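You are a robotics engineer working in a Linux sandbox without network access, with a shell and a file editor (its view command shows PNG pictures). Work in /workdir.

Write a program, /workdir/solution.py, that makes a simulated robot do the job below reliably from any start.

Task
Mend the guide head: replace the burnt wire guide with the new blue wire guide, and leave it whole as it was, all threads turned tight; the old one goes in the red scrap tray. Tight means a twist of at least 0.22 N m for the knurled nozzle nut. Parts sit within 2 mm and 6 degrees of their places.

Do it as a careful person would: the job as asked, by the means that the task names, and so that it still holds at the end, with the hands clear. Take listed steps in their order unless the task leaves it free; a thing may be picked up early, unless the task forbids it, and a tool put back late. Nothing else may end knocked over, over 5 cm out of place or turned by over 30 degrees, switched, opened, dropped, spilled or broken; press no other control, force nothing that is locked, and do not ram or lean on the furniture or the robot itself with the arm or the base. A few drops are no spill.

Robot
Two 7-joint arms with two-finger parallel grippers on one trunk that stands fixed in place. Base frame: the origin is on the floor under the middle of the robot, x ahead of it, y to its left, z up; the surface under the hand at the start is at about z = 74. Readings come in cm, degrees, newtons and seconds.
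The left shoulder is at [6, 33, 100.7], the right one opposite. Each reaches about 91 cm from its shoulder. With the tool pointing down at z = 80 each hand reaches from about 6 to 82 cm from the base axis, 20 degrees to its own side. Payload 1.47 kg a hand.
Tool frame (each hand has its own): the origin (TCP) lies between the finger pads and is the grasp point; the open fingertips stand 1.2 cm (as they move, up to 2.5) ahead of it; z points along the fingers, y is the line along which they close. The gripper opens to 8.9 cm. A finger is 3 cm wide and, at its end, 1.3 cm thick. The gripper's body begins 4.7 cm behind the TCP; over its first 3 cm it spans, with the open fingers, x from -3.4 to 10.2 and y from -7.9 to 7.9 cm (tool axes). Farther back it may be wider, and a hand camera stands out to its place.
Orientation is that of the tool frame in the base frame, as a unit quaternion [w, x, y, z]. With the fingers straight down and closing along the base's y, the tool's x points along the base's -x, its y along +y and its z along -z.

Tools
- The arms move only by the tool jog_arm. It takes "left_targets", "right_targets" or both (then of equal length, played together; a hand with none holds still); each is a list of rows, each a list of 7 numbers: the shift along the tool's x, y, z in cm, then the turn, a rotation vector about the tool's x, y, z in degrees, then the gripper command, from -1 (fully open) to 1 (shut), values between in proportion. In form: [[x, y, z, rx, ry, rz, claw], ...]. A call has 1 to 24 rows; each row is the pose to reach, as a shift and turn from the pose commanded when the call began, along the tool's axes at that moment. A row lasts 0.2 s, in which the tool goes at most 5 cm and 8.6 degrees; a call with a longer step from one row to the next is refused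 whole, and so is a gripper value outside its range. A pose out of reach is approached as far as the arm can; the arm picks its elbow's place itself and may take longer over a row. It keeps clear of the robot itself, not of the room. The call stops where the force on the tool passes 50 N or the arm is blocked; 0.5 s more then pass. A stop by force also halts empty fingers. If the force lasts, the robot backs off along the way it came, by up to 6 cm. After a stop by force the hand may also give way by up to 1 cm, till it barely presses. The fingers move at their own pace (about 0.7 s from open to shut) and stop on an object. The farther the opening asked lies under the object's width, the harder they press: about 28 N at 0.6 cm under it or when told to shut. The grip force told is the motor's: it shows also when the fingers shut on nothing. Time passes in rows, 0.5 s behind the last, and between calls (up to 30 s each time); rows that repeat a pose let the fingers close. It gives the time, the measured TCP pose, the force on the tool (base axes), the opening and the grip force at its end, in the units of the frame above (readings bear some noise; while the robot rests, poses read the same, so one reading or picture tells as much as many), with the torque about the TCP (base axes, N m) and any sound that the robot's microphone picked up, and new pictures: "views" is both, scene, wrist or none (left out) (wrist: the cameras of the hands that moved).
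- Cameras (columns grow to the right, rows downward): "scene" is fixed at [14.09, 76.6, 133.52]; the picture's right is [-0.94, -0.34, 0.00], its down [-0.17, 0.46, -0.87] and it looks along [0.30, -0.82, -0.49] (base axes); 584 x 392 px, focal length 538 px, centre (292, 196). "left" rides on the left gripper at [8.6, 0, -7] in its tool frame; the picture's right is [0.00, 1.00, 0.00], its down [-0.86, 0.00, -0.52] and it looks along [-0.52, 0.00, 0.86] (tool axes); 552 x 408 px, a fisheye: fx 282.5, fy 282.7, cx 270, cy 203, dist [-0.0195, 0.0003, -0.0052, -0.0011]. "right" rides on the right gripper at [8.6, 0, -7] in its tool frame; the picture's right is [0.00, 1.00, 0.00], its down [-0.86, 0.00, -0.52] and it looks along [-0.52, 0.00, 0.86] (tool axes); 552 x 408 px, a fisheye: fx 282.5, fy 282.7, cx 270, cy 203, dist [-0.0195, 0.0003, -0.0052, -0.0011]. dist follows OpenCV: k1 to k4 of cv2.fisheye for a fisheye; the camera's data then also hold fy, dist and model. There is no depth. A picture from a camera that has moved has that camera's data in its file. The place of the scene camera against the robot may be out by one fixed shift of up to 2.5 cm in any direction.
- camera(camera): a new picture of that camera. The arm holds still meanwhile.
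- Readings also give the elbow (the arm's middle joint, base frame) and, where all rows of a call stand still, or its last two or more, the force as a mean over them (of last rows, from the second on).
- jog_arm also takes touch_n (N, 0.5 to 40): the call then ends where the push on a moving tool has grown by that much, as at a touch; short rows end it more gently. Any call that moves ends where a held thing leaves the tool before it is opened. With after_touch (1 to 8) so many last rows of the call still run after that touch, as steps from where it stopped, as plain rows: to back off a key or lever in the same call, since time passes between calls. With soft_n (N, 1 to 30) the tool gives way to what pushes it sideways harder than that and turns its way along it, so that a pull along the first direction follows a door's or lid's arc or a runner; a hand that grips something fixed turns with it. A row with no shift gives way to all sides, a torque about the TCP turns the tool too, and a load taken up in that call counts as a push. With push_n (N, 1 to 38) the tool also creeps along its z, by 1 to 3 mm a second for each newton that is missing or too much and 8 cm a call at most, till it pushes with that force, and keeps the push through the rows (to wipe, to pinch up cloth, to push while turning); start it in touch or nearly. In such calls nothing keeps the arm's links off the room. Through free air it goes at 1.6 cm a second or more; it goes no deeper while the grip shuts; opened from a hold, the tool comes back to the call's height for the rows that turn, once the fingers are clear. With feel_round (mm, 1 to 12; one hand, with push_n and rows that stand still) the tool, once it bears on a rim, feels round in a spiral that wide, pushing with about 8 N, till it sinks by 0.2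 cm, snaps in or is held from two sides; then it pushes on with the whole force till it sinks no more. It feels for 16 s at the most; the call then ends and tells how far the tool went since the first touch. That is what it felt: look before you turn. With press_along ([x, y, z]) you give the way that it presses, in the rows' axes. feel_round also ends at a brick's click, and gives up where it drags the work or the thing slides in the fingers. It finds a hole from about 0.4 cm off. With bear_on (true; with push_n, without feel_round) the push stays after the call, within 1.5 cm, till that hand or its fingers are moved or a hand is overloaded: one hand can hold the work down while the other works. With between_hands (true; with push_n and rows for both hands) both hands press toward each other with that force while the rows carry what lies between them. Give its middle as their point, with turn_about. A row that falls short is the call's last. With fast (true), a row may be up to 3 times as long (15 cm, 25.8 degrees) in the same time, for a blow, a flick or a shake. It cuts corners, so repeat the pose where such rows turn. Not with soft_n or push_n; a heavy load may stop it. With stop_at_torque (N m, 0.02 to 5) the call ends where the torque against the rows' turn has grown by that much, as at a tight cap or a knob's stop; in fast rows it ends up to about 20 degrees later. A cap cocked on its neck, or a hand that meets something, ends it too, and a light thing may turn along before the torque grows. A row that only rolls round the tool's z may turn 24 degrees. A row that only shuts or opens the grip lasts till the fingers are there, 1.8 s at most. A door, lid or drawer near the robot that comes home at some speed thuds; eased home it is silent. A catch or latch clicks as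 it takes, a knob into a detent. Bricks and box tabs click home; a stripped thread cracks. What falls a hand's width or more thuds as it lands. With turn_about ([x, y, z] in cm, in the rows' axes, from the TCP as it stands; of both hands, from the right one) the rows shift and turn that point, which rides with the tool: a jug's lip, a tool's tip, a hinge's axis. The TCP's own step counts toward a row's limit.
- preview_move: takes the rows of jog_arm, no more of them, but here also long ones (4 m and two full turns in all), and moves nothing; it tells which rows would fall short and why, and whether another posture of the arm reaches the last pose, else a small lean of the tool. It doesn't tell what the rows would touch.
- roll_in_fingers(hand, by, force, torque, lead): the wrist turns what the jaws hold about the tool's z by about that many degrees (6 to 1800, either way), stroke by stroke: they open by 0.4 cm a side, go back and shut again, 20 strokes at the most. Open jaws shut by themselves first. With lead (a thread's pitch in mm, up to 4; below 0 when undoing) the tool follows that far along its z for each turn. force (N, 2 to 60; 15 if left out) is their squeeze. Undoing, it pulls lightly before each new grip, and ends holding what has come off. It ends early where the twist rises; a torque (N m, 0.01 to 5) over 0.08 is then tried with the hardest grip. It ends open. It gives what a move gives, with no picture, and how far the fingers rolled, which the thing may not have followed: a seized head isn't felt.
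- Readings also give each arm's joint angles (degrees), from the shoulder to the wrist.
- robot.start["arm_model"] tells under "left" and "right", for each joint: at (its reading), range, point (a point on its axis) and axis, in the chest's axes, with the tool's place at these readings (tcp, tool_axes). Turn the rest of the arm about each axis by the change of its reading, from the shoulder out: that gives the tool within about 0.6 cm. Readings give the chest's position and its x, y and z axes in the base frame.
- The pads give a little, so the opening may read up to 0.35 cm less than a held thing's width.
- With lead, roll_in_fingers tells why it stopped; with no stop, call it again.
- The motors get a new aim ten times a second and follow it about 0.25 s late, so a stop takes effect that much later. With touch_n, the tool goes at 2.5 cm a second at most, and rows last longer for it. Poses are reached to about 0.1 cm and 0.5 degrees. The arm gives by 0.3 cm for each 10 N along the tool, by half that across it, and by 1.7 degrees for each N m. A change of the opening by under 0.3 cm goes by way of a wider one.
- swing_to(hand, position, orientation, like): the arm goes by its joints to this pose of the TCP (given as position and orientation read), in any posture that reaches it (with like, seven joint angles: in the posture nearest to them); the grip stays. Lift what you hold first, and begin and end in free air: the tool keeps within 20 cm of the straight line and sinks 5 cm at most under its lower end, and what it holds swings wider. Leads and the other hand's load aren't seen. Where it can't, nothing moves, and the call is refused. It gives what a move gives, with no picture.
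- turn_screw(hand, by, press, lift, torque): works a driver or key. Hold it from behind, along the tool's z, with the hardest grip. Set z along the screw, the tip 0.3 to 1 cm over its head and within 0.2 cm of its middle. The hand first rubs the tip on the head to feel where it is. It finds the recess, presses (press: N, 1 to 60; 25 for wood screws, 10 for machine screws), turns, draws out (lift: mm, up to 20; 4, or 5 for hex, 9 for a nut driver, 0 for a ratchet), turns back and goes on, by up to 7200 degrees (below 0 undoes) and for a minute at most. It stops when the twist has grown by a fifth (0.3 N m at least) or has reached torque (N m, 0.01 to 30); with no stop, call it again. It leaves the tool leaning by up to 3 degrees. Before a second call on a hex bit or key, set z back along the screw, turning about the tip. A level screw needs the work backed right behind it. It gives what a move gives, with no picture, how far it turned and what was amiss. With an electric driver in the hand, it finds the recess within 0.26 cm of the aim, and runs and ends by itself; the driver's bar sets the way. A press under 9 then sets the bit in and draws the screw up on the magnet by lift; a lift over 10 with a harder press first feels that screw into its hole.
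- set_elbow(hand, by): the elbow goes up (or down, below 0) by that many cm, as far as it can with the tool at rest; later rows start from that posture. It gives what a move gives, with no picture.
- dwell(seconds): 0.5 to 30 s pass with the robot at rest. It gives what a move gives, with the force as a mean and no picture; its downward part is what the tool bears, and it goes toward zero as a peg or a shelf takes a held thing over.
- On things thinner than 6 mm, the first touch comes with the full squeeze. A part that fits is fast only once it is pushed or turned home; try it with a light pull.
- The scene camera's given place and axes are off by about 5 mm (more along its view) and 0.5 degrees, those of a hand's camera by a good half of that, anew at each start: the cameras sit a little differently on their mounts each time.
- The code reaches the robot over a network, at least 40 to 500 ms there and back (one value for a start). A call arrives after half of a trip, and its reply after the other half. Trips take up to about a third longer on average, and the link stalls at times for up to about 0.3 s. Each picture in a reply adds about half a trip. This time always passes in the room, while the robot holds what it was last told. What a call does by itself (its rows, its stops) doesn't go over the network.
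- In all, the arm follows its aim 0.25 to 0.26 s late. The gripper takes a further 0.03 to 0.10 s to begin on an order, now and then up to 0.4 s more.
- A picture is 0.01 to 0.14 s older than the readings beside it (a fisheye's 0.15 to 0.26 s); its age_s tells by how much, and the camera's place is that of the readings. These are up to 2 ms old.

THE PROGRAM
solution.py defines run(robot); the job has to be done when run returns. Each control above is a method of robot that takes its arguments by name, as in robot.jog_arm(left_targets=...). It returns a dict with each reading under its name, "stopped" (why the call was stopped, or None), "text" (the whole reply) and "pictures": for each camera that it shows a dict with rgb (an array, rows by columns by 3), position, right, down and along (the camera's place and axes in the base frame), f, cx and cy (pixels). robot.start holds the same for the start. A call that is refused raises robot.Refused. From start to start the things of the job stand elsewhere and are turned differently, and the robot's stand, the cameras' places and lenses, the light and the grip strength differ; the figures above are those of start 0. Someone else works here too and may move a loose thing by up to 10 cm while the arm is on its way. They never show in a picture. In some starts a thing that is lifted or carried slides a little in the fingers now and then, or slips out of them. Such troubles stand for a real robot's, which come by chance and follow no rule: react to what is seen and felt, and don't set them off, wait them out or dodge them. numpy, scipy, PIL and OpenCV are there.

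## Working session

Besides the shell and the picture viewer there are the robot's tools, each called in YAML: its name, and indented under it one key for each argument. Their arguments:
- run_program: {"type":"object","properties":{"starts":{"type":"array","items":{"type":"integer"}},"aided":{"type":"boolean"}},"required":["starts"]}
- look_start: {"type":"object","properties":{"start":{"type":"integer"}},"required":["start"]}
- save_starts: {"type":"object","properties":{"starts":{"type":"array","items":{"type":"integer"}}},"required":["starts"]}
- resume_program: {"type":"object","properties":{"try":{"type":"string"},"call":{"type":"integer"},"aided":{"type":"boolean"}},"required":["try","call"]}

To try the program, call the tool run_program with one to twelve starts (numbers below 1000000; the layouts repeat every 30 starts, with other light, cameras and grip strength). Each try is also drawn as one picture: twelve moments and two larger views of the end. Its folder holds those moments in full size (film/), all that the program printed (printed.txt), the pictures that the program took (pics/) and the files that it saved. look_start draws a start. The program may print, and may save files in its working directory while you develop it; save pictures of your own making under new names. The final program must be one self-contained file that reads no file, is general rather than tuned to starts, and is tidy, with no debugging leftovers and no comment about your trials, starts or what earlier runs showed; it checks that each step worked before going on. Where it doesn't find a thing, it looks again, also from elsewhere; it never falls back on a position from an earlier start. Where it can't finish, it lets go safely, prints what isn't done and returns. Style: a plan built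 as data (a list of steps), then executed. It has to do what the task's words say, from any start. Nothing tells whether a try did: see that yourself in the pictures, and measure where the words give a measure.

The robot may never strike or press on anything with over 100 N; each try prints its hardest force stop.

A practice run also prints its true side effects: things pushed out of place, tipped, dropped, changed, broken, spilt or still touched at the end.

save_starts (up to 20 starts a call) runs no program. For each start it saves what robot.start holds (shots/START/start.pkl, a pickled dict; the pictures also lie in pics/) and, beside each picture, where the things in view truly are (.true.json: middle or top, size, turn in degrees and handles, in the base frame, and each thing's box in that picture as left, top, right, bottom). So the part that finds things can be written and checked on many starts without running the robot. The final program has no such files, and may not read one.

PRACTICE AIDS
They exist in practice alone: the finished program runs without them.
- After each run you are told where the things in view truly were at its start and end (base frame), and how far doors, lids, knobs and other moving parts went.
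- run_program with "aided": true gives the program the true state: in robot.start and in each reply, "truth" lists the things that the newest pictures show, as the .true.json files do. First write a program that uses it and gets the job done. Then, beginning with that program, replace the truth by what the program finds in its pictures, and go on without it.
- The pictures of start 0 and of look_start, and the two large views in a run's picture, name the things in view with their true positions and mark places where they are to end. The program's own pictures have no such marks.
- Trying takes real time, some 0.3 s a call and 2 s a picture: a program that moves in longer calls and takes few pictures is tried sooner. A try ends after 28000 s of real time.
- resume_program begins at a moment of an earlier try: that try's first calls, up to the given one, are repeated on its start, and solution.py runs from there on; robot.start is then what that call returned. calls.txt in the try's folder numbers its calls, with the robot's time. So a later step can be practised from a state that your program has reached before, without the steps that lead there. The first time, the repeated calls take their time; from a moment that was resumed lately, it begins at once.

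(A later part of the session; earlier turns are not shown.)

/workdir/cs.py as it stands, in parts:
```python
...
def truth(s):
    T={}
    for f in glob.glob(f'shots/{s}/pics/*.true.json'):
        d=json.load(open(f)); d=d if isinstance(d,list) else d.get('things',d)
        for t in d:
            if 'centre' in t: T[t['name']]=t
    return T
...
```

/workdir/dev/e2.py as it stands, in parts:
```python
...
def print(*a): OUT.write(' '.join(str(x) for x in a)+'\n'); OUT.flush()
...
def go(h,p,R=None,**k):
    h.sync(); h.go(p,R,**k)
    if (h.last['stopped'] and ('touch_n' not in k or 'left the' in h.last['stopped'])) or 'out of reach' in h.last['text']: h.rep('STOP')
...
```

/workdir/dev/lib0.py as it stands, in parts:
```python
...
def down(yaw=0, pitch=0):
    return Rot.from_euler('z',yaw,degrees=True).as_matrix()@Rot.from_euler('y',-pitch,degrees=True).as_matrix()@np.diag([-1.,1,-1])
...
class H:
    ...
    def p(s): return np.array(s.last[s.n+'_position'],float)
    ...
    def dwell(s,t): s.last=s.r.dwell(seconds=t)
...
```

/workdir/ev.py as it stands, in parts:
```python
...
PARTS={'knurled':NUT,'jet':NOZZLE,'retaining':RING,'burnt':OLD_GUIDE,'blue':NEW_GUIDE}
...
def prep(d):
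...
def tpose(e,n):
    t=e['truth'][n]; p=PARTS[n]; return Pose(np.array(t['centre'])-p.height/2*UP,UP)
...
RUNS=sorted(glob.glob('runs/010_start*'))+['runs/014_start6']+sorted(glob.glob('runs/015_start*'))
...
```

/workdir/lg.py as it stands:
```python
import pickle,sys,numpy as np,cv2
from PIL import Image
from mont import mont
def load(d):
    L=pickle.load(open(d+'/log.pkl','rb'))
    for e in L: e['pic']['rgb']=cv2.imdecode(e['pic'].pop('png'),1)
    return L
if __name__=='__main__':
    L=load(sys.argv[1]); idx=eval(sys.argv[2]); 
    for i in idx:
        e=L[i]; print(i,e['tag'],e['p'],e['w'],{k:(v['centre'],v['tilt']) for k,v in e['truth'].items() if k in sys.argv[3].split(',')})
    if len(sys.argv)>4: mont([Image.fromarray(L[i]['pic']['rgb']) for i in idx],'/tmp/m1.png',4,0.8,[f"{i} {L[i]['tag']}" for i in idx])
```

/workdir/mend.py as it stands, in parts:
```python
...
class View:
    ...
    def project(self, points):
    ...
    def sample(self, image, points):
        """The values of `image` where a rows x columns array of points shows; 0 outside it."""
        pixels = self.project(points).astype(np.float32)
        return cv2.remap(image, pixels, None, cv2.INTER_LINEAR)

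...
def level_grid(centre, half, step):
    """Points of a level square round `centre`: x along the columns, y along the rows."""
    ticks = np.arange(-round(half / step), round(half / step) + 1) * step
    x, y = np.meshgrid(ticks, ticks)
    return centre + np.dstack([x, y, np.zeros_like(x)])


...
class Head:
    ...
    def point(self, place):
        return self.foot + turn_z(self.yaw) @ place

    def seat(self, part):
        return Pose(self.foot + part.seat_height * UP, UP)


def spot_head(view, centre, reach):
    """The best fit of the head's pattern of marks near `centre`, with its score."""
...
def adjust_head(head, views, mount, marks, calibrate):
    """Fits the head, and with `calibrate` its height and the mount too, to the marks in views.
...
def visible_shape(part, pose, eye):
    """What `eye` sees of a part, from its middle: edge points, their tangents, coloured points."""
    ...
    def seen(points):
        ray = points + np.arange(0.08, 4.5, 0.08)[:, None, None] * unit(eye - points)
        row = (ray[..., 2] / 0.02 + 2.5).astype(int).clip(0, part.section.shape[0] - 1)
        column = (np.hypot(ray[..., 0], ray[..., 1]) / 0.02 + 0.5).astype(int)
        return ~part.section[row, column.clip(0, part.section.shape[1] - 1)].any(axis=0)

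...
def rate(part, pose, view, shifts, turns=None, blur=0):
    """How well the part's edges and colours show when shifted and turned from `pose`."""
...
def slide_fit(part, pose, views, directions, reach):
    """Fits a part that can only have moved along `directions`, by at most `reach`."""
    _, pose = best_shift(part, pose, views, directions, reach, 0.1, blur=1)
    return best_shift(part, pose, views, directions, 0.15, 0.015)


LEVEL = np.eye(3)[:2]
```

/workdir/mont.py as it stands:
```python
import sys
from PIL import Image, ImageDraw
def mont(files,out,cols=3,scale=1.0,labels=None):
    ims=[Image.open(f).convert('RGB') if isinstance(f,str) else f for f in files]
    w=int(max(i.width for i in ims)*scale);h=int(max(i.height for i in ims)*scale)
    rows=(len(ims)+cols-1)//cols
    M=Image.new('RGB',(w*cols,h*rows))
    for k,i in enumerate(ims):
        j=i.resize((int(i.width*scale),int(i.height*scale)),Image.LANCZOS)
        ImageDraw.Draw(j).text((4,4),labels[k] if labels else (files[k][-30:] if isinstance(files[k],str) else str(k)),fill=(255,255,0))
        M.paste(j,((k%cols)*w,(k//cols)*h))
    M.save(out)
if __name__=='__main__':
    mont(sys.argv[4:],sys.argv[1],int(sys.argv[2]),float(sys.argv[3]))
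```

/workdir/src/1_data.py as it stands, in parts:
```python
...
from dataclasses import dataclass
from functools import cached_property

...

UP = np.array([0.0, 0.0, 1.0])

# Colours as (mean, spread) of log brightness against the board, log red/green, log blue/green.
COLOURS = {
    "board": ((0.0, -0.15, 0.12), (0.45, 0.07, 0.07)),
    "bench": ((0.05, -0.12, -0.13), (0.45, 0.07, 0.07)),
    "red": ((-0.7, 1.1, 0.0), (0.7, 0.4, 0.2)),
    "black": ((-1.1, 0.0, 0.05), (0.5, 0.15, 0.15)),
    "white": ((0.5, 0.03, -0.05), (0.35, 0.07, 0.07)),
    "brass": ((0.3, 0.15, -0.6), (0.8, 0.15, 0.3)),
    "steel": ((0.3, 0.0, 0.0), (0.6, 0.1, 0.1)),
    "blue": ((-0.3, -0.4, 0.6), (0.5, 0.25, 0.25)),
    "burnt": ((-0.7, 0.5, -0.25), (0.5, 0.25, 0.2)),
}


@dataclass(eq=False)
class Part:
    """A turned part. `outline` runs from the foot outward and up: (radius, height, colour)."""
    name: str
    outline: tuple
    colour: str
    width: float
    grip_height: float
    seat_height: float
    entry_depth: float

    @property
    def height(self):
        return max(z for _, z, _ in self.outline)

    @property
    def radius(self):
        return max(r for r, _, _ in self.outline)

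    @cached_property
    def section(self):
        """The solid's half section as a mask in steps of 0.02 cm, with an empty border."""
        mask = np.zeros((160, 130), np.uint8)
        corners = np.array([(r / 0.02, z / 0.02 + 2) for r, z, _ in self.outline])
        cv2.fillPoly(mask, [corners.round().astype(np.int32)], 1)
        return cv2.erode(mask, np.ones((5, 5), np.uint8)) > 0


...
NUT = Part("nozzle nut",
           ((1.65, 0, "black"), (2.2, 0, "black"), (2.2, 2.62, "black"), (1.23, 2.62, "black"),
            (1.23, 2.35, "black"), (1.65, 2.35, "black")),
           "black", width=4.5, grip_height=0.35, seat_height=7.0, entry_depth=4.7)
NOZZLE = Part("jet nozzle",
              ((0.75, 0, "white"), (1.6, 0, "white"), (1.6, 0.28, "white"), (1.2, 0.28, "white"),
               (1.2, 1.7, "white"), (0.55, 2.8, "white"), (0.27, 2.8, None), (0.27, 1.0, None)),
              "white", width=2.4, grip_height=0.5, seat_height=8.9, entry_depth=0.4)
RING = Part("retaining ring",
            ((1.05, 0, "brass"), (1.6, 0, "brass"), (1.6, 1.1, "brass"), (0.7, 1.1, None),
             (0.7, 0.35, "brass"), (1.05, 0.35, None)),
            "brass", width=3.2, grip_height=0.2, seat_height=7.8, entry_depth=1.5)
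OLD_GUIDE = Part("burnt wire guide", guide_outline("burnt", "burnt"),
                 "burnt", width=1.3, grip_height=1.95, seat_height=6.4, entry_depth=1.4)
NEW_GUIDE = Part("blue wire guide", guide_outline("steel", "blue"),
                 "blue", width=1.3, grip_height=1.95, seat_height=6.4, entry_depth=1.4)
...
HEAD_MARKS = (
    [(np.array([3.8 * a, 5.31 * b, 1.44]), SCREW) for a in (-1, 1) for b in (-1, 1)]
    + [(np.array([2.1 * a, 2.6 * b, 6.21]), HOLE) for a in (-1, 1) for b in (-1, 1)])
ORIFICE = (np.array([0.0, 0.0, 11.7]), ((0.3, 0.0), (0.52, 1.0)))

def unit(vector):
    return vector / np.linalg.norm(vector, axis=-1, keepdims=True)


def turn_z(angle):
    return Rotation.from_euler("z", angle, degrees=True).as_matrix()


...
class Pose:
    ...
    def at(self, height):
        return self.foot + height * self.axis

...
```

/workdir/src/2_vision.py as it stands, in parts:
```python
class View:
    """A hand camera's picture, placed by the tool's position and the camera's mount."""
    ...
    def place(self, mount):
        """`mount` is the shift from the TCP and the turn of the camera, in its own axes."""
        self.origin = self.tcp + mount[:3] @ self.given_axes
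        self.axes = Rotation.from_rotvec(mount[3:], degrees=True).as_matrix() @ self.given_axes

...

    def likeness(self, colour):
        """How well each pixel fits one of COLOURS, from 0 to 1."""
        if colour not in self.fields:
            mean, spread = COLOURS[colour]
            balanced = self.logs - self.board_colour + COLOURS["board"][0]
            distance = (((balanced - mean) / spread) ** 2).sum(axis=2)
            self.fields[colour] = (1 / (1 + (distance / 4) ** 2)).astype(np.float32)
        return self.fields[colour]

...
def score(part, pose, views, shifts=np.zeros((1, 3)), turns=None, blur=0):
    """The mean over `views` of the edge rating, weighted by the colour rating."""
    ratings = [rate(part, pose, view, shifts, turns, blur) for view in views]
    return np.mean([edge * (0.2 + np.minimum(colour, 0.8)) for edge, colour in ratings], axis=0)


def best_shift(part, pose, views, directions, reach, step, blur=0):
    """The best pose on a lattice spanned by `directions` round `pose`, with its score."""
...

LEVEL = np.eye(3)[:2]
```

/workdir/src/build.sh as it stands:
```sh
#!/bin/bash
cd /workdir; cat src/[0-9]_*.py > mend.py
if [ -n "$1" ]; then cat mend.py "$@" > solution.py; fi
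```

```bash
cd /workdir && sed -i 's/(2.2, 2.62, "black"), (1.23, 2.62, "black")/(2.2, 2.5, "black"), (1.23, 2.5, "black")/; s/(1.23, 2.35, "black"), (1.65, 2.35, "black")/(1.23, 2.3, "black"), (1.65, 2.3, "black")/' src/1_data.py && src/build.sh && cat > o3.py <<'E'
from ev import *
from collections import defaultdict
R=defaultdict(list); C=defaultdict(list)
for k,d in enumerate(RUNS):
    L,h,m=prep(d); seen=set()
    for e in L:
        n,_,t=e['tag'].partition('_')
        if n in PARTS and n in e['truth'] and e['truth'][n]['tilt']<2:
            part=PARTS[n]; p=tpose(e,n); onhead=np.linalg.norm(p.foot-h.seat(part).foot)<0.3
            if onhead: p=h.seat(part)
            if t in('far','near','at','grip','seated','carried','above'):
                s,q=slide_fit(part,p,[e['v']],LEVEL,0.6); ed,co=rate(part,q,e['v'],np.zeros((1,3)))
                if k<6: R[n,onhead and ('again' if (n,t) in seen or n=='blue' else 'first'),t].append([*(q.foot-p.foot)[:2],ed[0],co[0]])
                seen.add((n,t))
                if t in('far','near','at') :
                    E_,T,S,cs=visible_shape(part,q,e['v'].origin); v=e['v']; val=v.sample(v.logs,(q.at(part.height/2)+S)[None])[0]-v.board_colour+COLOURS['board'][0]
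                    keep=(S[:,2]+part.height/2>(1.5 if onhead and n in('blue','burnt') else -1))
                    for c in set(cs): C[c].append(val[(cs==c)&keep])
        e['v'].fields.clear(); e['v'].__dict__.pop('logs',None)
for k in sorted(R,key=str):
    a=np.array(R[k]); print(k,len(a),'mean',a.mean(0),'sd',a[:,:2].std(0),'min',a[:,2:].min(0))
for c in C:
    a=np.vstack(C[c]); print(c,*np.percentile(a,[5,25,50,75,95],axis=0).T)
E
python3 o3.py
```

```text
('blue', 'again', 'seated') 5 mean [0.   0.   0.37 0.84] sd [0.04 0.03] min [0.31 0.82]
('blue', np.False_, 'above') 5 mean [-0.03  0.03  0.34  0.58] sd [0.01 0.07] min [0.33 0.54]
('blue', np.False_, 'at') 5 mean [0.01 0.01 0.51 0.67] sd [0.03 0.02] min [0.48 0.61]
('blue', np.False_, 'carried') 5 mean [-0.    0.01  0.33  0.41] sd [0.04 0.04] min [0.28 0.29]
('blue', np.False_, 'far') 5 mean [0.   0.   0.43 0.7 ] sd [0.03 0.03] min [0.4  0.69]
('blue', np.False_, 'grip') 5 mean [-0.06  0.02  0.36  0.4 ] sd [0.02 0.03] min [0.34 0.35]
('blue', np.False_, 'near') 5 mean [-0.01  0.01  0.53  0.7 ] sd [0.05 0.03] min [0.52 0.69]
('burnt', 'first', 'at') 5 mean [0.02 0.   0.44 0.59] sd [0.02 0.05] min [0.42 0.53]
('burnt', 'first', 'far') 5 mean [-0.03 -0.01  0.51  0.73] sd [0.02 0.04] min [0.49 0.72]
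('burnt', 'first', 'grip') 5 mean [ 0.03 -0.04  0.28  0.44] sd [0.02 0.08] min [0.24 0.41]
('burnt', 'first', 'near') 5 mean [ 0.   -0.01  0.46  0.7 ] sd [0.02 0.04] min [0.42 0.69]
('burnt', np.False_, 'carried') 5 mean [-0.03  0.02  0.32  0.34] sd [0.01 0.05] min [0.27 0.26]
('jet', 'first', 'at') 5 mean [ 0.08 -0.    0.5   0.59] sd [0.06 0.05] min [0.43 0.45]
('jet', 'first', 'far') 5 mean [ 0.05 -0.01  0.55  0.92] sd [0.06 0.06] min [0.46 0.84]
('jet', 'first', 'grip') 5 mean [0.07 0.02 0.37 0.37] sd [0.05 0.07] min [0.33 0.22]
('jet', 'first', 'near') 5 mean [ 0.05 -0.03  0.52  0.9 ] sd [0.05 0.04] min [0.43 0.84]
('jet', 'first', 'seated') 4 mean [-0.01 -0.01  0.51  0.91] sd [0.05 0.03] min [0.46 0.88]
('jet', np.False_, 'above') 4 mean [0.01 0.04 0.38 0.42] sd [0.06 0.03] min [0.36 0.35]
('jet', np.False_, 'at') 4 mean [-0.04  0.03  0.55  0.38] sd [0.06 0.06] min [0.51 0.3 ]
('jet', np.False_, 'carried') 9 mean [-0.02 -0.01  0.36  0.42] sd [0.06 0.03] min [0.29 0.29]
('jet', np.False_, 'far') 4 mean [-0.    0.05  0.62  0.85] sd [0.03 0.04] min [0.6  0.83]
('jet', np.False_, 'grip') 4 mean [-0.   -0.02  0.34  0.22] sd [0.06 0.01] min [0.31 0.17]
('jet', np.False_, 'near') 4 mean [-0.03  0.    0.59  0.77] sd [0.05 0.04] min [0.56 0.73]
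('knurled', 'first', 'at') 6 mean [-0.07 -0.01  0.36  0.7 ] sd [0.01 0.01] min [0.32 0.65]
('knurled', 'first', 'far') 6 mean [-0.05 -0.    0.45  0.75] sd [0.03 0.01] min [0.41 0.74]
('knurled', 'first', 'grip') 6 mean [-0.07 -0.02  0.29  0.64] sd [0.01 0.01] min [0.26 0.58]
('knurled', 'first', 'near') 6 mean [-0.06 -0.    0.42  0.73] sd [0.01 0.02] min [0.41 0.7 ]
('knurled', np.False_, 'above') 3 mean [-0.11 -0.07  0.42  0.71] sd [0.04 0.01] min [0.4  0.66]
('knurled', np.False_, 'at') 4 mean [-0.1  -0.01  0.46  0.58] sd [0.04 0.04] min [0.43 0.53]
('knurled', np.False_, 'carried') 8 mean [-0.05 -0.03  0.41  0.68] sd [0.07 0.04] min [0.39 0.57]
('knurled', np.False_, 'far') 4 mean [-0.01  0.    0.48  0.85] sd [0.04 0.03] min [0.42 0.81]
('knurled', np.False_, 'grip') 4 mean [-0.06 -0.01  0.41  0.58] sd [0.03 0.02] min [0.39 0.49]
('knurled', np.False_, 'near') 4 mean [-0.09 -0.02  0.49  0.65] sd [0.04 0.02] min [0.48 0.58]
('retaining', 'first', 'at') 5 mean [-0.04 -0.    0.45  0.84] sd [0.01 0.05] min [0.42 0.81]
('retaining', 'first', 'far') 5 mean [-0.01  0.01  0.5   0.95] sd [0.02 0.02] min [0.45 0.93]
('retaining', 'first', 'grip') 5 mean [-0.03  0.04  0.41  0.79] sd [0.02 0.02] min [0.37 0.76]
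('retaining', 'first', 'near') 5 mean [-0.04 -0.    0.52  0.91] sd [0.01 0.02] min [0.49 0.9 ]
('retaining', 'first', 'seated') 4 mean [-0.09  0.01  0.51  0.9 ] sd [0.04 0.03] min [0.49 0.89]
('retaining', np.False_, 'above') 4 mean [-0.04  0.01  0.47  0.82] sd [0.06 0.03] min [0.44 0.81]
('retaining', np.False_, 'at') 5 mean [0.03 0.02 0.58 0.75] sd [0.04 0.02] min [0.51 0.68]
('retaining', np.False_, 'carried') 9 mean [-0.    0.03  0.47  0.81] sd [0.09 0.05] min [0.4  0.78]
('retaining', np.False_, 'far') 5 mean [0.04 0.03 0.71 0.86] sd [0.05 0.04] min [0.68 0.85]
('retaining', np.False_, 'grip') 5 mean [-0.03  0.01  0.48  0.7 ] sd [0.07 0.03] min [0.43 0.62]
('retaining', np.False_, 'near') 5 mean [-0.03  0.02  0.67  0.8 ] sd [0.04 0.06] min [0.65 0.79]
black [-2.21 -1.5  -1.14 -0.85  0.45] [-0.24 -0.1  -0.02  0.    0.02] [-0.04  0.02  0.09  0.14  0.24]
white [-0.54 -0.05  0.19  0.34  0.55] [-0.05 -0.01  0.    0.01  0.03] [-0.06 -0.04 -0.03 -0.01  0.03]
brass [-1.04 -0.5   0.02  0.23  0.33] [-0.05  0.12  0.19  0.21  0.23] [-0.74 -0.7  -0.64 -0.41 -0.13]
burnt [-1.58 -1.13 -0.89 -0.66 -0.18] [0.05 0.15 0.2  0.31 0.47] [-0.3  -0.25 -0.19 -0.14 -0.06]
steel [-0.85 -0.53 -0.14  0.19  0.44] [-0.25 -0.17 -0.04 -0.01  0.02] [-0.03  0.01  0.07  0.15  0.22]
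blue [-0.98 -0.61 -0.34 -0.12  0.18] [-0.52 -0.4  -0.29 -0.09  0.  ] [0.01 0.19 0.51 0.59 0.65]
```

```bash
cd /workdir && python3 - <<'E'
s=open('src/1_data.py').read()
a=s.index('COLOURS = {'); b=s.index('@dataclass(eq=False)')
s=s[:a]+'''COLOURS = {
    "board": ((0.0, -0.15, 0.12), (0.45, 0.06, 0.06)),
    "bench": ((0.05, -0.12, -0.13), (0.45, 0.06, 0.06)),
    "red": ((-0.7, 1.0, 0.0), (0.7, 0.3, 0.2)),
    "black": ((-1.2, -0.03, 0.07), (0.45, 0.12, 0.1)),
    "white": ((0.3, 0.0, -0.03), (0.4, 0.05, 0.05)),
    "brass": ((0.1, 0.16, -0.6), (0.7, 0.12, 0.22)),
    "steel": ((0.1, -0.03, 0.02), (0.6, 0.08, 0.08)),
    "blue": ((-0.35, -0.35, 0.55), (0.5, 0.18, 0.15)),
    "burnt": ((-0.85, 0.3, -0.2), (0.45, 0.16, 0.12)),
}


'''+s[b:]
s=s.replace('2.2, 2.5, "black"), (1.23, 2.5,','2.2, 2.46, "black"), (1.23, 2.46,')
s=s.replace('''    """A turned part. `outline` runs from the foot outward and up: (radius, height, colour)."""
''','''    """A turned part.

    `outline` runs from the foot outward and up, as (radius, height, colour of the next face).
    Standing, the part is gripped where it is `width` wide, with the fingertips `grip_height`
    over its foot. In the head its foot is `seat_height` over the board, and on the way there it
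    has to be on the axis from `entry_depth` above.
    """
''')
s=s.replace('''    @cached_property
    def section''','''    @property
    def waist(self):
        """The height of the widest section, where the part can be gripped however it lies."""
        return np.mean([z for r, z, _ in self.outline if r == self.radius])

    @property
    def tipping_angle(self):
        return np.degrees(np.arctan2(self.outline[1][0], self.height / 2))

    @cached_property
    def section''')
s=s.replace('entry_depth=4.7','entry_depth=2.2').replace('grip_height=1.95','grip_height=1.9')
s=s.replace('''def unit(vector):''','''PLAN = [
    ("prepare",),
    ("unscrew", NUT),
    ("set_aside", NUT),
    ("set_aside", NOZZLE),
    ("set_aside", RING),
    ("scrap", OLD_GUIDE),
    ("fit", NEW_GUIDE),
    ("fit", RING),
    ("fit", NOZZLE),
    ("fit", NUT),
    ("tighten", NUT),
]


class Trouble(Exception):
    """A step went wrong. It is tried again, or the plan goes back to the step `redo`."""

    def __init__(self, reason, redo=None):
        super().__init__(reason)
        self.redo = redo


def unit(vector):''').replace('''1.0)))


PLAN''','''1.0)))

PLAN''')
s=s.replace("UP = np.array([0.0, 0.0, 1.0])\n","UP = np.array([0.0, 0.0, 1.0])\nLEVEL = np.eye(3)[:2]\n")
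open('src/1_data.py','w').write(s)
s=open('src/2_vision.py').read()
s=s[:s.index('LEVEL = np.eye')]+'''def polish(part, pose, views, rounds):
    """Improves place and axis by random trials; `rounds` holds (spread, blur) for each round."""
    random = np.random.default_rng(0)
    for spread, blur in rounds:
        trials = random.normal(size=(150, 6)) * spread
        trials[0] = 0
        turns = Rotation.from_rotvec(40 * trials[:, 3:], degrees=True)
        scores = score(part, pose, views, trials[:, :3], turns, blur)
        best = trials[np.argsort(scores)[-4:]].mean(axis=0)
        axis = Rotation.from_rotvec(40 * best[3:], degrees=True).apply(pose.axis)
        pose = Pose(pose.at(part.height / 2) + best[:3] - part.height / 2 * axis, axis)
    return score(part, pose, views)[0], pose


def all_axes(spacing):
    axes = [UP, -UP]
    for tilt in np.radians(np.arange(1, 7) * 180 / 7):
        for turn in np.linspace(0, 2 * np.pi, round(360 * np.sin(tilt) / spacing), endpoint=False):
            axes.append(np.array([np.sin(tilt) * np.cos(turn), np.sin(tilt) * np.sin(turn), np.cos(tilt)]))
    return axes


def free_fit(part, middle, views, spacing, keep):
    """Fits a part that lies anyhow with its middle near `middle`; gives the score and the pose."""
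    rough = [best_shift(part, Pose(middle - part.height / 2 * axis, axis), views, np.eye(3), 0.9, 0.3, 2)
             for axis in all_axes(spacing)]
    chosen = rough[:2] + sorted(rough[2:], key=lambda fit: -fit[0])[:keep]
    rounds = [(0.2, 2), (0.15, 1), (0.1, 1), (0.07, 1), (0.05, 0)]
    _, pose = max((polish(part, pose, views, rounds) for _, pose in chosen), key=lambda fit: fit[0])
    return polish(part, pose, views, [(0.06, 0), (0.04, 0), (0.03, 0), (0.02, 0)])
'''
open('src/2_vision.py','w').write(s)
E
cat > src/3_arm.py <<'E'


FULL_OPENING = 8.9
THREAD_PITCH = 0.15


def fingertip_reach(opening):
    """How far the fingertips stand ahead of the TCP."""
    return np.interp(opening, (0, 2, 3.2, 4.4, 5.5, 7, 8.9), (2.45, 2.52, 2.48, 2.36, 2.2, 1.87, 1.2))


def heading(yaw):
    return turn_z(yaw)[:, 0]


@dataclass
class Stance:
    """A tool pose with the fingers closing level.

    The camera looks toward `yaw`; a positive `pitch` swings the fingers that way and the camera down.
    """
    position: np.ndarray
    yaw: float
    pitch: float = 0.0

    @property
    def axes(self):
        turn = Rotation.from_euler("ZY", (self.yaw, -self.pitch), degrees=True)
        return turn.as_matrix() * (-1, 1, -1)

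    def shifted(self, shift):
        return Stance(self.position + shift, self.yaw, self.pitch)

    def at_height(self, z):
        return self.shifted((z - self.position[2]) * UP)

    def toward(self, other, share):
        return Stance(self.position + share * (other.position - self.position),
                      self.yaw + share * (other.yaw - self.yaw),
                      self.pitch + share * (other.pitch - self.pitch))


class Arm:
    """One arm with its gripper and camera."""

    def __init__(self, robot, side):
        self.robot = robot
        self.side = side
        self.sign = 1 if side == "left" else -1
        self.shoulder = np.array([6.0, 33.0 * self.sign, 100.7])
        self.reading = robot.start
        self.opening = FULL_OPENING
        self.held_width = None
        self.first_view = View(robot.start["pictures"][side], self.position, np.zeros(6))
        offset = self.first_view.picture["position"] - self.position
        self.mount = np.r_[self.first_view.given_axes @ offset, 0, 0, 0]
        self.first_view.place(self.mount)
        self.board_colour = self.first_view.balance()

    def read(self, name):
        return np.array(self.reading[f"{self.side}_{name}"], float)

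    @property
    def position(self):
        return self.read("position")

    @property
    def axes(self):
        return Rotation.from_quat(np.roll(self.read("orientation"), -1)).as_matrix()

    @property
    def stance(self):
        """The measured pose, with the yaw counted through the wrist's own turn."""
        _, across, along = self.axes.T
        yaw = np.degrees(np.arctan2(-across[0], across[1]))
        pitch = np.degrees(np.arctan2(along @ heading(yaw), -along[2]))
        by_wrist = self.yaw_for(self.position, self.read("joint angles")[-1] + 180)
        return Stance(self.position, yaw + 360 * round((by_wrist - yaw) / 360), pitch)

    def yaw_for(self, position, twist):
        """The yaw at which the wrist is `twist` degrees into its range of one full turn."""
        x, y, _ = position - self.shoulder
        return np.degrees(np.arctan2(y, x)) + self.sign * twist

    def twist(self, stance):
        return self.sign * (stance.yaw - self.yaw_for(stance.position, 0)) % 360

    def over(self, position, twist=50, pitch=0.0):
        return Stance(position, self.yaw_for(position, twist), pitch)

    def stretch(self, stance):
        """The distance from the shoulder to the wrist."""
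        return np.linalg.norm(stance.position - 24.7 * stance.axes[:, 2] - self.shoulder)

    def reaches(self, stance):
        return 31 < self.stretch(stance) < 71 and 20 < self.twist(stance) < 340

    def within_reach(self, stance):
        """The stance, drawn toward the shoulder as far as needed."""
        inward = unit((self.shoulder - stance.position) * (1, 1, 0))
        while self.stretch(stance) > 70:
            stance = stance.shifted(inward)
        return stance

    def jog(self, rows, views="none", **options):
        """Plays rows of shift and turn; tells whether the call was stopped."""
        claw = 1 - 2 * self.opening / FULL_OPENING
        targets = {f"{self.side}_targets": [[*map(float, row), float(claw)] for row in rows]}
        self.reading = self.robot.jog_arm(**targets, views=views, **options)
        stopped = self.reading["stopped"]
        if self.held_width and (self.read("width") < self.held_width - 0.3 or "left the tool" in (stopped or "")):
            self.reading = self.robot.dwell(seconds=2)
            self.held_width = float(self.read("width")) if self.read("width") > 0.5 else None
            raise Trouble("the part shifted in the fingers" if self.held_width else "the part slipped out")
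        return bool(stopped)

    def look(self):
        self.jog(np.zeros((1, 6)), views="wrist")
        return View(self.reading["pictures"][self.side], self.position, self.mount, self.board_colour)

    def set_opening(self, opening):
        self.held_width = None
        if opening != self.opening:
            self.opening = min(opening, FULL_OPENING)
            self.jog(np.zeros((1, 6)))

    def grip(self, narrowest, widest):
        """Shuts the fingers and checks the width of what they hold."""
        before = self.opening
        self.set_opening(0)
        self.jog(np.zeros((2, 6)))
        if not narrowest - 0.35 < self.read("width") < widest + 0.25:
            self.set_opening(before)
            raise Trouble("the fingers did not close on the part")
        self.held_width = float(self.read("width"))

    def unwound(self, stance):
        """The same pose with its yaw inside the wrist's range."""
        return Stance(stance.position, self.yaw_for(stance.position, self.twist(stance)), stance.pitch)

    def rows_to(self, goal, step):
        """The first rows of the straight way to `goal`, and whether they are all of it."""
        start, axes, goal = self.stance, self.axes, self.unwound(goal)
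        error = Rotation.from_matrix(start.axes.T @ axes).as_rotvec()
        turn = np.hypot(goal.yaw - start.yaw, goal.pitch - start.pitch) + np.degrees(np.linalg.norm(error))
        count = int(max(np.linalg.norm(goal.position - start.position) / step, turn / 8)) + 1
        rows = []
        for share in np.arange(1, min(count, 22) + 1) / count:
            stance = start.toward(goal, share)
            turned = Rotation.from_matrix(axes.T @ stance.axes) * Rotation.from_rotvec(error * (1 - share))
            rows.append([*(stance.position - start.position) @ axes, *turned.as_rotvec(degrees=True)])
        return rows, count <= 22

    def feel_to(self, goal, step=0.15, force=4):
        """Moves slowly toward `goal`; tells whether something was touched on the way."""
        for _ in range(20):
            rows, complete = self.rows_to(goal, step)
            if self.jog(rows, touch_n=force):
                return True
            if complete:
                break
        return False

    def move(self, goal, tolerance=0.6):
        """Moves through free air and checks the arrival, unless `tolerance` is None."""
        for _ in range(6):
            rows, complete = self.rows_to(goal, 3.0)
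            if self.jog(rows + rows[-1:]):
                raise Trouble("the arm met something on its way")
            if complete:
                break
        if tolerance is None:
            return
        for _ in range(4):
            if np.linalg.norm(self.position - goal.position) < tolerance:
                break
            rows, _ = self.rows_to(goal, 1.0)
            self.jog(rows + rows[-1:])
        turned = Rotation.from_matrix(self.axes.T @ goal.axes).magnitude()
        if np.linalg.norm(self.position - goal.position) > 0.6 or np.degrees(turned) > 4:
            raise Trouble("the arm fell short of its goal")

    def roll(self, angle, step, lead=0.0, **options):
        """Turns the tool about its z, following a thread of pitch `lead`."""
        angles = np.linspace(0, angle, int(np.ceil(abs(angle) / step)) + 1)[1:]
        return self.jog([[0, 0, lead * turned / 360, 0, 0, turned] for turned in angles], **options)

    def rest(self):
        self.move(self.over(np.array([28.0, 45.0 * self.sign, 110.0])), tolerance=None)
E
python3 - <<'E'
s=open('/workdir/src/2_vision.py').read()
s=s.replace('''    def likeness(self, colour):''','''    def balance(self):
        """Takes the board's colour from this picture, by way of the green bench round it."""
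        logs = self.logs[self.logs[..., 0] > 3.6]
        green = logs[logs[:, 1] + logs[:, 2] < -0.14]
        guess = np.median(green, axis=0) - COLOURS["bench"][0] + COLOURS["board"][0]
        blue = logs[np.linalg.norm((logs - guess)[:, 1:], axis=1) < 0.08]
        self.board_colour = np.median(blue, axis=0) if len(blue) > 2000 else guess
        return self.board_colour

    def likeness(self, colour):''')
open('/workdir/src/2_vision.py','w').write(s)
E
python3 - <<'E'
import pickle
S=pickle.load(open('/workdir/shots/0/start.pkl','rb'))
print([ (j['range']) for j in S['arm_model']['right']['joints']] if 'joints' in S['arm_model']['right'] else S['arm_model']['right'])
print({k:(type(v).__name__, v if k not in('rgb',) else v.shape) for k,v in S['pictures']['right'].items()})
E
grep -rh -i "preview" runs/*/printed.txt | head -5 | cut -c1-600
```

```text
{'at': [35.99, -10.07, 3.64, 112.33, 0.65, 77.72, -140.59], 'range': [[-175.0, 175.0], [-116.0, 118.0], [-175.0, 175.0], [-3.0, 181.0], [-175.0, 175.0], [-95.0, 178.0], [-175.0, 175.0]], 'point': [[6.0, -33.0, 0.0], [6.0, -33.0, 0.0], [1.85, -36.01, 28.85], [5.83, -32.71, 29.76], [32.9, -10.34, 30.05], [32.9, -10.34, 30.05], [38.77, -5.51, 20.35]], 'axis': [[0.0, 0.0, 1.0], [-0.5876, 0.8091, 0.0], [-0.1415, -0.1028, 0.9846], [-0.637, 0.7708, -0.0111], [0.7547, 0.6206, -0.2127], [-0.6351, 0.7724, 0.0], [0.0, 0.0001, -1.0]], 'slides': [False, False, False, False, False, False, False], 'tcp': [38.77, -5.51, 5.37], 'tool_axes': [[-1.0, -0.0004, 0.0], [-0.0004, 1.0, 0.0001], [0.0, 0.0001, -1.0]]}
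{'position': ('ndarray', array([ 30.07,  -5.53, 113.13])), 'right': ('ndarray', array([-5.e-04,  1.e+00,  2.e-04])), 'down': ('ndarray', array([8.565e-01, 3.000e-04, 5.161e-01])), 'along': ('ndarray', array([ 5.161e-01,  4.000e-04, -8.565e-01])), 'f': ('float', 282.5), 'cx': ('float', 270.0), 'cy': ('float', 203.0), 'fy': ('float', 282.7), 'dist': ('ndarray', array([-0.0195,  0.0003, -0.0052, -0.0011])), 'model': ('str', 'fisheye'), 'age_s': ('float', 0.24), 'rgb': ('ndarray', (408, 552, 3))}
```

```bash
cd /workdir && cat > o4.py <<'E'
from ev import *
L,h,m=prep('runs/010_start9'); ims=[]
def box(x0,x1,y0,y1,z): return np.array([[x0,y0,z],[x1,y0,z],[x1,y1,z],[x0,y1,z]])
B=[box(-5,5,-6.5,6.5,1.2),box(-3.6,3.6,-4.1,4.1,2.0),box(-3,3,-3.5,3.5,6.2),box(-0.9,0.9,-7,-3.5,4.2),box(-1.2,1.2,3.5,5,4)]
for t in('cal0','cal1','cal2','cal3','cal4','empty'):
    e=[e for e in L if e['tag']==t][0]; v=e['v']; uv=v.project(h.foot+3*UP); s=3.0; size=600
    M=np.array([[s,0,size/2-s*uv[0]],[0,s,size/2-s*uv[1]]]); im=cv2.warpAffine((255*(v.rgb/255)**0.7).astype(np.uint8),M,(size,size),flags=cv2.INTER_CUBIC)
    for b in B:
        pts=np.vstack([np.linspace(b[i],b[(i+1)%4],10) for i in range(4)]); cv2.polylines(im,[((v.project(h.foot+pts)-uv)*s+size/2).round().astype(np.int32)],True,(255,0,0),1)
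    ims.append(Image.fromarray(im))
mont(ims,'/tmp/m1.png',3,1)
E
src/build.sh; python3 o4.py
```

```text
(no output)
```

View /tmp/m1.png

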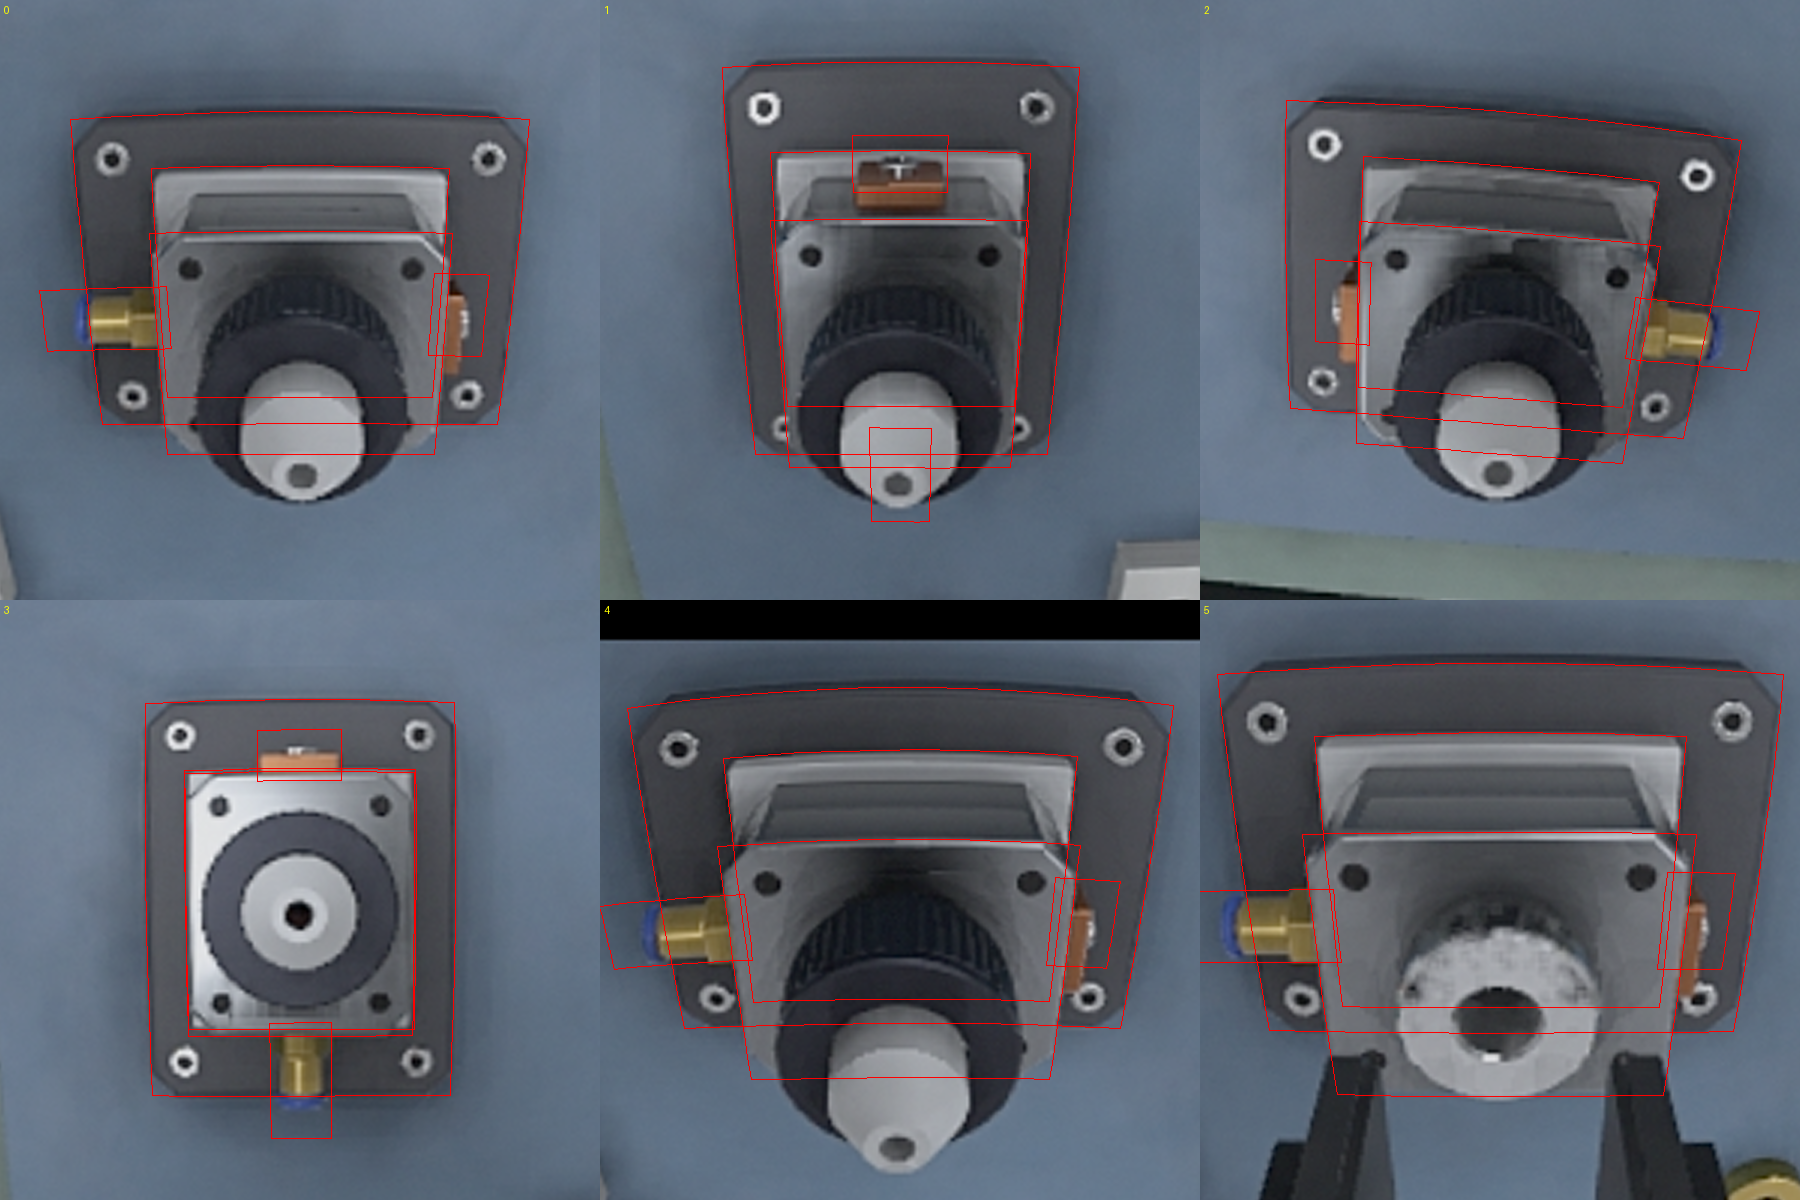

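```bash
cd /workdir && python3 - <<'E'
s=open('src/1_data.py').read()
s=s.replace('''
PLAN = [''','''# Blocks that make up the head: half width, half length, height.
HEAD_BLOCKS = ((5.0, 6.5, 1.3), (3.6, 4.1, 2.1), (1.1, 6.1, 5.0), (3.0, 3.5, 6.2), (1.5, 1.5, 7.8))

PLAN = [''')
open('src/1_data.py','w').write(s)
E
cat > src/4_map.py <<'E'


CELL = 0.25


def disc(radius):
    size = 2 * round(radius / CELL) + 1
    return cv2.getStructuringElement(cv2.MORPH_ELLIPSE, (size, size))


def distance_from(mask):
    return ndimage.distance_transform_edt(~mask) * CELL


def largest_patch(mask):
    labels, count = ndimage.label(mask)
    return labels == 1 + np.bincount(labels.ravel())[1:].argmax() if count else mask


def rectangle(centre, yaw, half_x, half_y):
    corners = np.array([(-1, -1, 0), (1, -1, 0), (1, 1, 0), (-1, 1, 0)]) * (half_x, half_y, 0)
    return centre + corners @ turn_z(yaw).T


def surface_points(part, pose):
    """Points round all the rims of a part."""
    first = unit(np.cross(pose.axis, (0.48, 0.64, 0.6)))
    angles = np.radians(np.arange(0, 360, 20))[:, None]
    ring = np.cos(angles) * first + np.sin(angles) * np.cross(pose.axis, first)
    return np.vstack([pose.at(z) + r * ring for r, z, _ in part.outline])


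def board_points(view, centre):
    """Where the view shows the blue board, as points at the height of `centre`."""
    grid = level_grid(centre, 60, 0.5)
    blue = view.sample(view.likeness("board"), grid) > 0.5
    return grid[largest_patch(ndimage.binary_opening(blue, iterations=4))]


def find_tray(views, centre):
    """The red tray's middle and the yaw of its long side, or None."""
    grid, found = level_grid(centre, 45, CELL), []
    for view in views:
        red = [view.sample(view.likeness("red"), grid + z * UP) > 0.25 for z in (0, 2.4)]
        patch = largest_patch(ndimage.binary_closing(red[0], iterations=2)
                              & ndimage.binary_closing(red[1], iterations=2))
        if patch.sum() * CELL ** 2 > 40:
            middle, size, yaw = cv2.minAreaRect(grid[patch][:, :2].astype(np.float32))
            misfit = abs(max(size) - 9.8) + abs(min(size) - 7.8)
            found.append((misfit, np.array([*middle, centre[2]]), yaw + 90 * (size[0] < size[1])))
    misfit, *tray = min(found, key=lambda entry: entry[0], default=(np.inf,))
    return tray if misfit < 2.5 else None


class Ground:
    """The board, the bench and the unnamed things on them, as heights on a grid round the head."""

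    def __init__(self, views, head, tray, poses):
        self.grid = level_grid(head.foot, 45, CELL)
        self.z = head.foot[2]
        blue = np.any([view.sample(view.likeness("board"), self.grid) > 0.5 for view in views], axis=0)
        green = np.any([view.sample(view.likeness("bench"), self.grid - UP) > 0.5 for view in views], axis=0)
        self.board = self.footprint(self.grid[largest_patch(ndimage.binary_opening(blue, iterations=4))])
        self.level = np.where(self.board, self.z, self.z - 1).astype(np.float32)
        known = self.footprint(rectangle(head.foot, head.yaw, 6.2, 7.7))
        if tray:
            known |= self.footprint(rectangle(*tray, 5.6, 4.6))
        for part, pose in poses.items():
            known |= np.all([self.shadow(surface_points(part, pose), view.origin) for view in views], axis=0)
        self.taken = ndimage.binary_opening(~(blue | green | known), iterations=2)
        # Things on the board are low; off it they may rise steeply, as the standing leaflet does.
        rise = 1.9 + 2.5 * (distance_from(self.board) - 3).clip(0, 10)
        self.heights = np.where(self.taken, self.z + rise, self.level).astype(np.float32)

    def cells(self, points):
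        """Row and column of each point."""
        index = ((points - self.grid[0, 0]) / CELL).round().astype(int).clip(0, len(self.grid) - 1)
        return index[..., 1], index[..., 0]

    def footprint(self, points):
        mask = np.zeros(self.grid.shape[:2], np.uint8)
        cv2.fillConvexPoly(mask, cv2.convexHull(np.c_[self.cells(points)[::-1]].astype(np.int32)), 1)
        return mask > 0

    def shadow(self, points, eye):
        """The cells that `points` hide from `eye`, with a margin."""
        cast = eye + (points - eye) * ((eye[2] - self.z) / (eye[2] - points[:, 2:]))
        return cv2.dilate(self.footprint(cast).astype(np.uint8), disc(0.75)) > 0


def lattice(xs, ys, zs, step):
    ticks = [np.linspace(low, high, int(np.ceil((high - low) / step)) + 1) for low, high in (xs, ys, zs)]
    return np.stack(np.meshgrid(*ticks), -1).reshape(-1, 3)


@lru_cache(maxsize=None)
def hand_points(opening):
    """Points that fill the fingertips, and points that fill the rest of the hand, in the tool frame."""
    tip, inner = fingertip_reach(opening), opening / 2
    tips = lattice((-1.5, 1.5), (inner, inner + 1.3), (tip - 2.5, tip), 0.5)
    links = lattice((-1.5, 1.5), (inner, inner + 3.2), (-4.7, tip - 2.5), 1.1)
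    body = lattice((-3.4, 10.2), (-7.9, 7.9), (-7.7, -4.7), 1.5)
    back = lattice((-5.2, 11.0), (-7.9, 7.9), (-12.0, -8.0), 2.0)
    wrist = lattice((-5.5, 5.5), (-5.5, 5.5), (-28.0, -14.0), 2.8)
    return np.vstack([tips, tips * (1, -1, 1)]), np.vstack([links, links * (1, -1, 1), body, back, wrist])


class Obstacles:
    """The ground with the head, the tray and the given parts on it."""

    def __init__(self, ground, head, tray, poses):
        self.ground = ground
        self.heights = ground.heights.copy()
        self.grown = {}
        for half_x, half_y, height in HEAD_BLOCKS:
            self.add(ground.footprint(rectangle(head.foot, head.yaw, half_x, half_y)), ground.z + height)
        if tray:
            outer, inner = (ground.footprint(rectangle(*tray, 5 - wall, 4 - wall)) for wall in (0, 0.6))
            self.add(outer & ~inner, ground.z + (2.6 if ground.board[outer].all() else 3.3))
        for part, pose in poses.items():
            points = surface_points(part, pose)
            self.add(ground.footprint(points), points[:, 2].max())

    def add(self, mask, height):
        self.heights[mask] = np.maximum(self.heights[mask], height)

    def gap(self, points, margin):
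        """How far the points stay over everything within `margin` of them."""
        if margin not in self.grown:
            self.grown[margin] = cv2.dilate(self.heights, disc(margin))
        return (points[:, 2] - self.grown[margin][self.ground.cells(points)]).min()

    def hand_gap(self, stance, opening, margin):
        tips, rest = (stance.position + points @ stance.axes.T for points in hand_points(opening))
        return min(self.gap(tips, margin), self.gap(rest, margin + 0.5) - 0.3)

    def room(self, stance, opening):
        """The widest sideways margin that the hand has in a stance; 0 if it does not fit."""
        room = 0
        for margin in (0.25, 0.5, 1.0, 1.5):
            if self.hand_gap(stance, opening, margin) < 0:
                break
            room = margin
        return room

    def free_places(self, arm, head):
        """Level places with space round them, the handiest first."""
        ground = self.ground
        free = distance_from(self.heights > ground.level)
        from_edge = np.maximum(distance_from(ground.board), distance_from(~ground.board))
        from_head = np.linalg.norm((ground.grid - head.foot)[..., :2], axis=2)
        from_shoulder = np.linalg.norm((ground.grid - arm.shoulder)[..., :2], axis=2)
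        cost = (from_head + 4 * (6.5 - free).clip(0) + 3 * (4.5 - from_edge).clip(0) + 10 * ~ground.board
                + 3 * (from_shoulder - 63).clip(0) + 3 * (37 - from_shoulder).clip(0))
        cost[(free < 3.5) | (from_edge < 2.5) | (from_head < 11.5) | (from_shoulder > 68)] = np.inf
        while np.isfinite(cost).any():
            cell = np.unravel_index(cost.argmin(), cost.shape)
            yield np.r_[ground.grid[cell][:2], ground.level[cell]]
            cost[np.linalg.norm(ground.grid - ground.grid[cell], axis=2) < 4] = np.inf


def likely_places(part, views, obstacles, count):
    """The places in space where the views agree on a patch of the part's colour and size."""
    ground = obstacles.ground
    near_surface = distance_from(~ground.taken | ground.board) < 2.5
    highest = cv2.dilate(np.where(ground.taken, ground.z, obstacles.heights).astype(np.float32), disc(2)) + 3.5
    lowest = cv2.erode(np.where(ground.taken, ground.level, obstacles.heights), disc(1))
    levels, size = ground.z + np.arange(-0.4, 12.5, 0.7), min(part.width, 3) / 2 / CELL
    volume = []
    for z in levels:
        patches = []
        for view in views:
            colour = view.sample(view.likeness(part.colour), ground.grid + (z - ground.z) * UP)
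            patch = cv2.GaussianBlur(colour, (0, 0), 0.6 * size) - cv2.GaussianBlur(colour, (0, 0), 1.8 * size)
            patches.append(np.sqrt(patch.clip(0)))
        volume.append(np.sort(patches, axis=0)[-3:].mean(axis=0) * (near_surface & (lowest < z) & (z < highest)))
    volume, places = np.array(volume), []
    while len(places) < count and volume.max() > 0.1:
        level, *cell = np.unravel_index(volume.argmax(), volume.shape)
        places.append(np.r_[ground.grid[tuple(cell)][:2], levels[level]])
        near = np.linalg.norm((ground.grid - places[-1])[..., :2], axis=2) < 1.5
        volume[max(level - 3, 0):level + 4, near] = 0
    return places


PITCH_LIMITS = (-62, 33)


@dataclass
class Grasp:
    """A way to take a part; `put_pitch` is the pitch at which to set it down again."""
    stance: Stance
    opening: float
    width: float
    put_pitch: float
    leaves_upright: bool
    cost: float


def grasps(part, pose, arm, obstacles):
    """All ways to take a part however it lies, the best first: those that can stand it up lead."""
    found = []
    standing = min(pose.tilt, 180 - pose.tilt) < 7
    bearing = np.degrees(np.arctan2(pose.axis[1], pose.axis[0]))
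    for yaw in arm.yaw_for(pose.foot, 50) + np.arange(0, 360, 15) if standing else (bearing, bearing + 180):
        lean = np.degrees(np.arctan2(pose.axis @ heading(yaw), pose.axis[2]))
        for pitch in (*range(-60, 31, 5), PITCH_LIMITS[0], PITCH_LIMITS[1]):
            put_pitch = np.clip(pitch + lean, *PITCH_LIMITS)
            left = abs(pitch + lean - put_pitch)
            upright = left < 0.35 * part.tipping_angle
            if not upright:
                wanted = pitch + lean - np.copysign(90, lean) if abs(lean) > 120 else pitch
                put_pitch = np.clip(wanted, *PITCH_LIMITS)
                left = abs(wanted - put_pitch)
            if abs(pitch + lean) <= 15:
                width, holds = part.width, [(part.grip_height + 0.3, 0.0, 0.3, 0.0)]
            else:
                width = 2 * part.radius
                holds = [(part.waist, side, depth, 0.8 - min(depth, 1.5 - abs(side)))
                         for side in (-1.15, -0.7, 0, 0.7, 1.15) for depth in (0.27, 0.5, 0.8)]
            axes = Stance(pose.foot, yaw, pitch).axes
            for height, side, depth, weakness in holds:
                stance = Stance(pose.at(height) - axes @ (side, 0, fingertip_reach(width) - depth), yaw, pitch)
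                if not (arm.reaches(stance) and arm.stretch(stance.shifted(6 * UP)) < 71.5):
                    continue
                for slack in (1.6, 0.8):
                    room = obstacles.room(stance, width + slack)
                    if room:
                        cost = (20 * (not upright) + 3 * weakness + left / 5 + abs(pitch) / 20 + (pitch != 0)
                                + abs(arm.twist(stance) - 50) / 400 - 2 * min(room, slack))
                        found.append(Grasp(stance, width + slack, width, put_pitch, upright, cost))
    return sorted(found, key=lambda grasp: grasp.cost)
E
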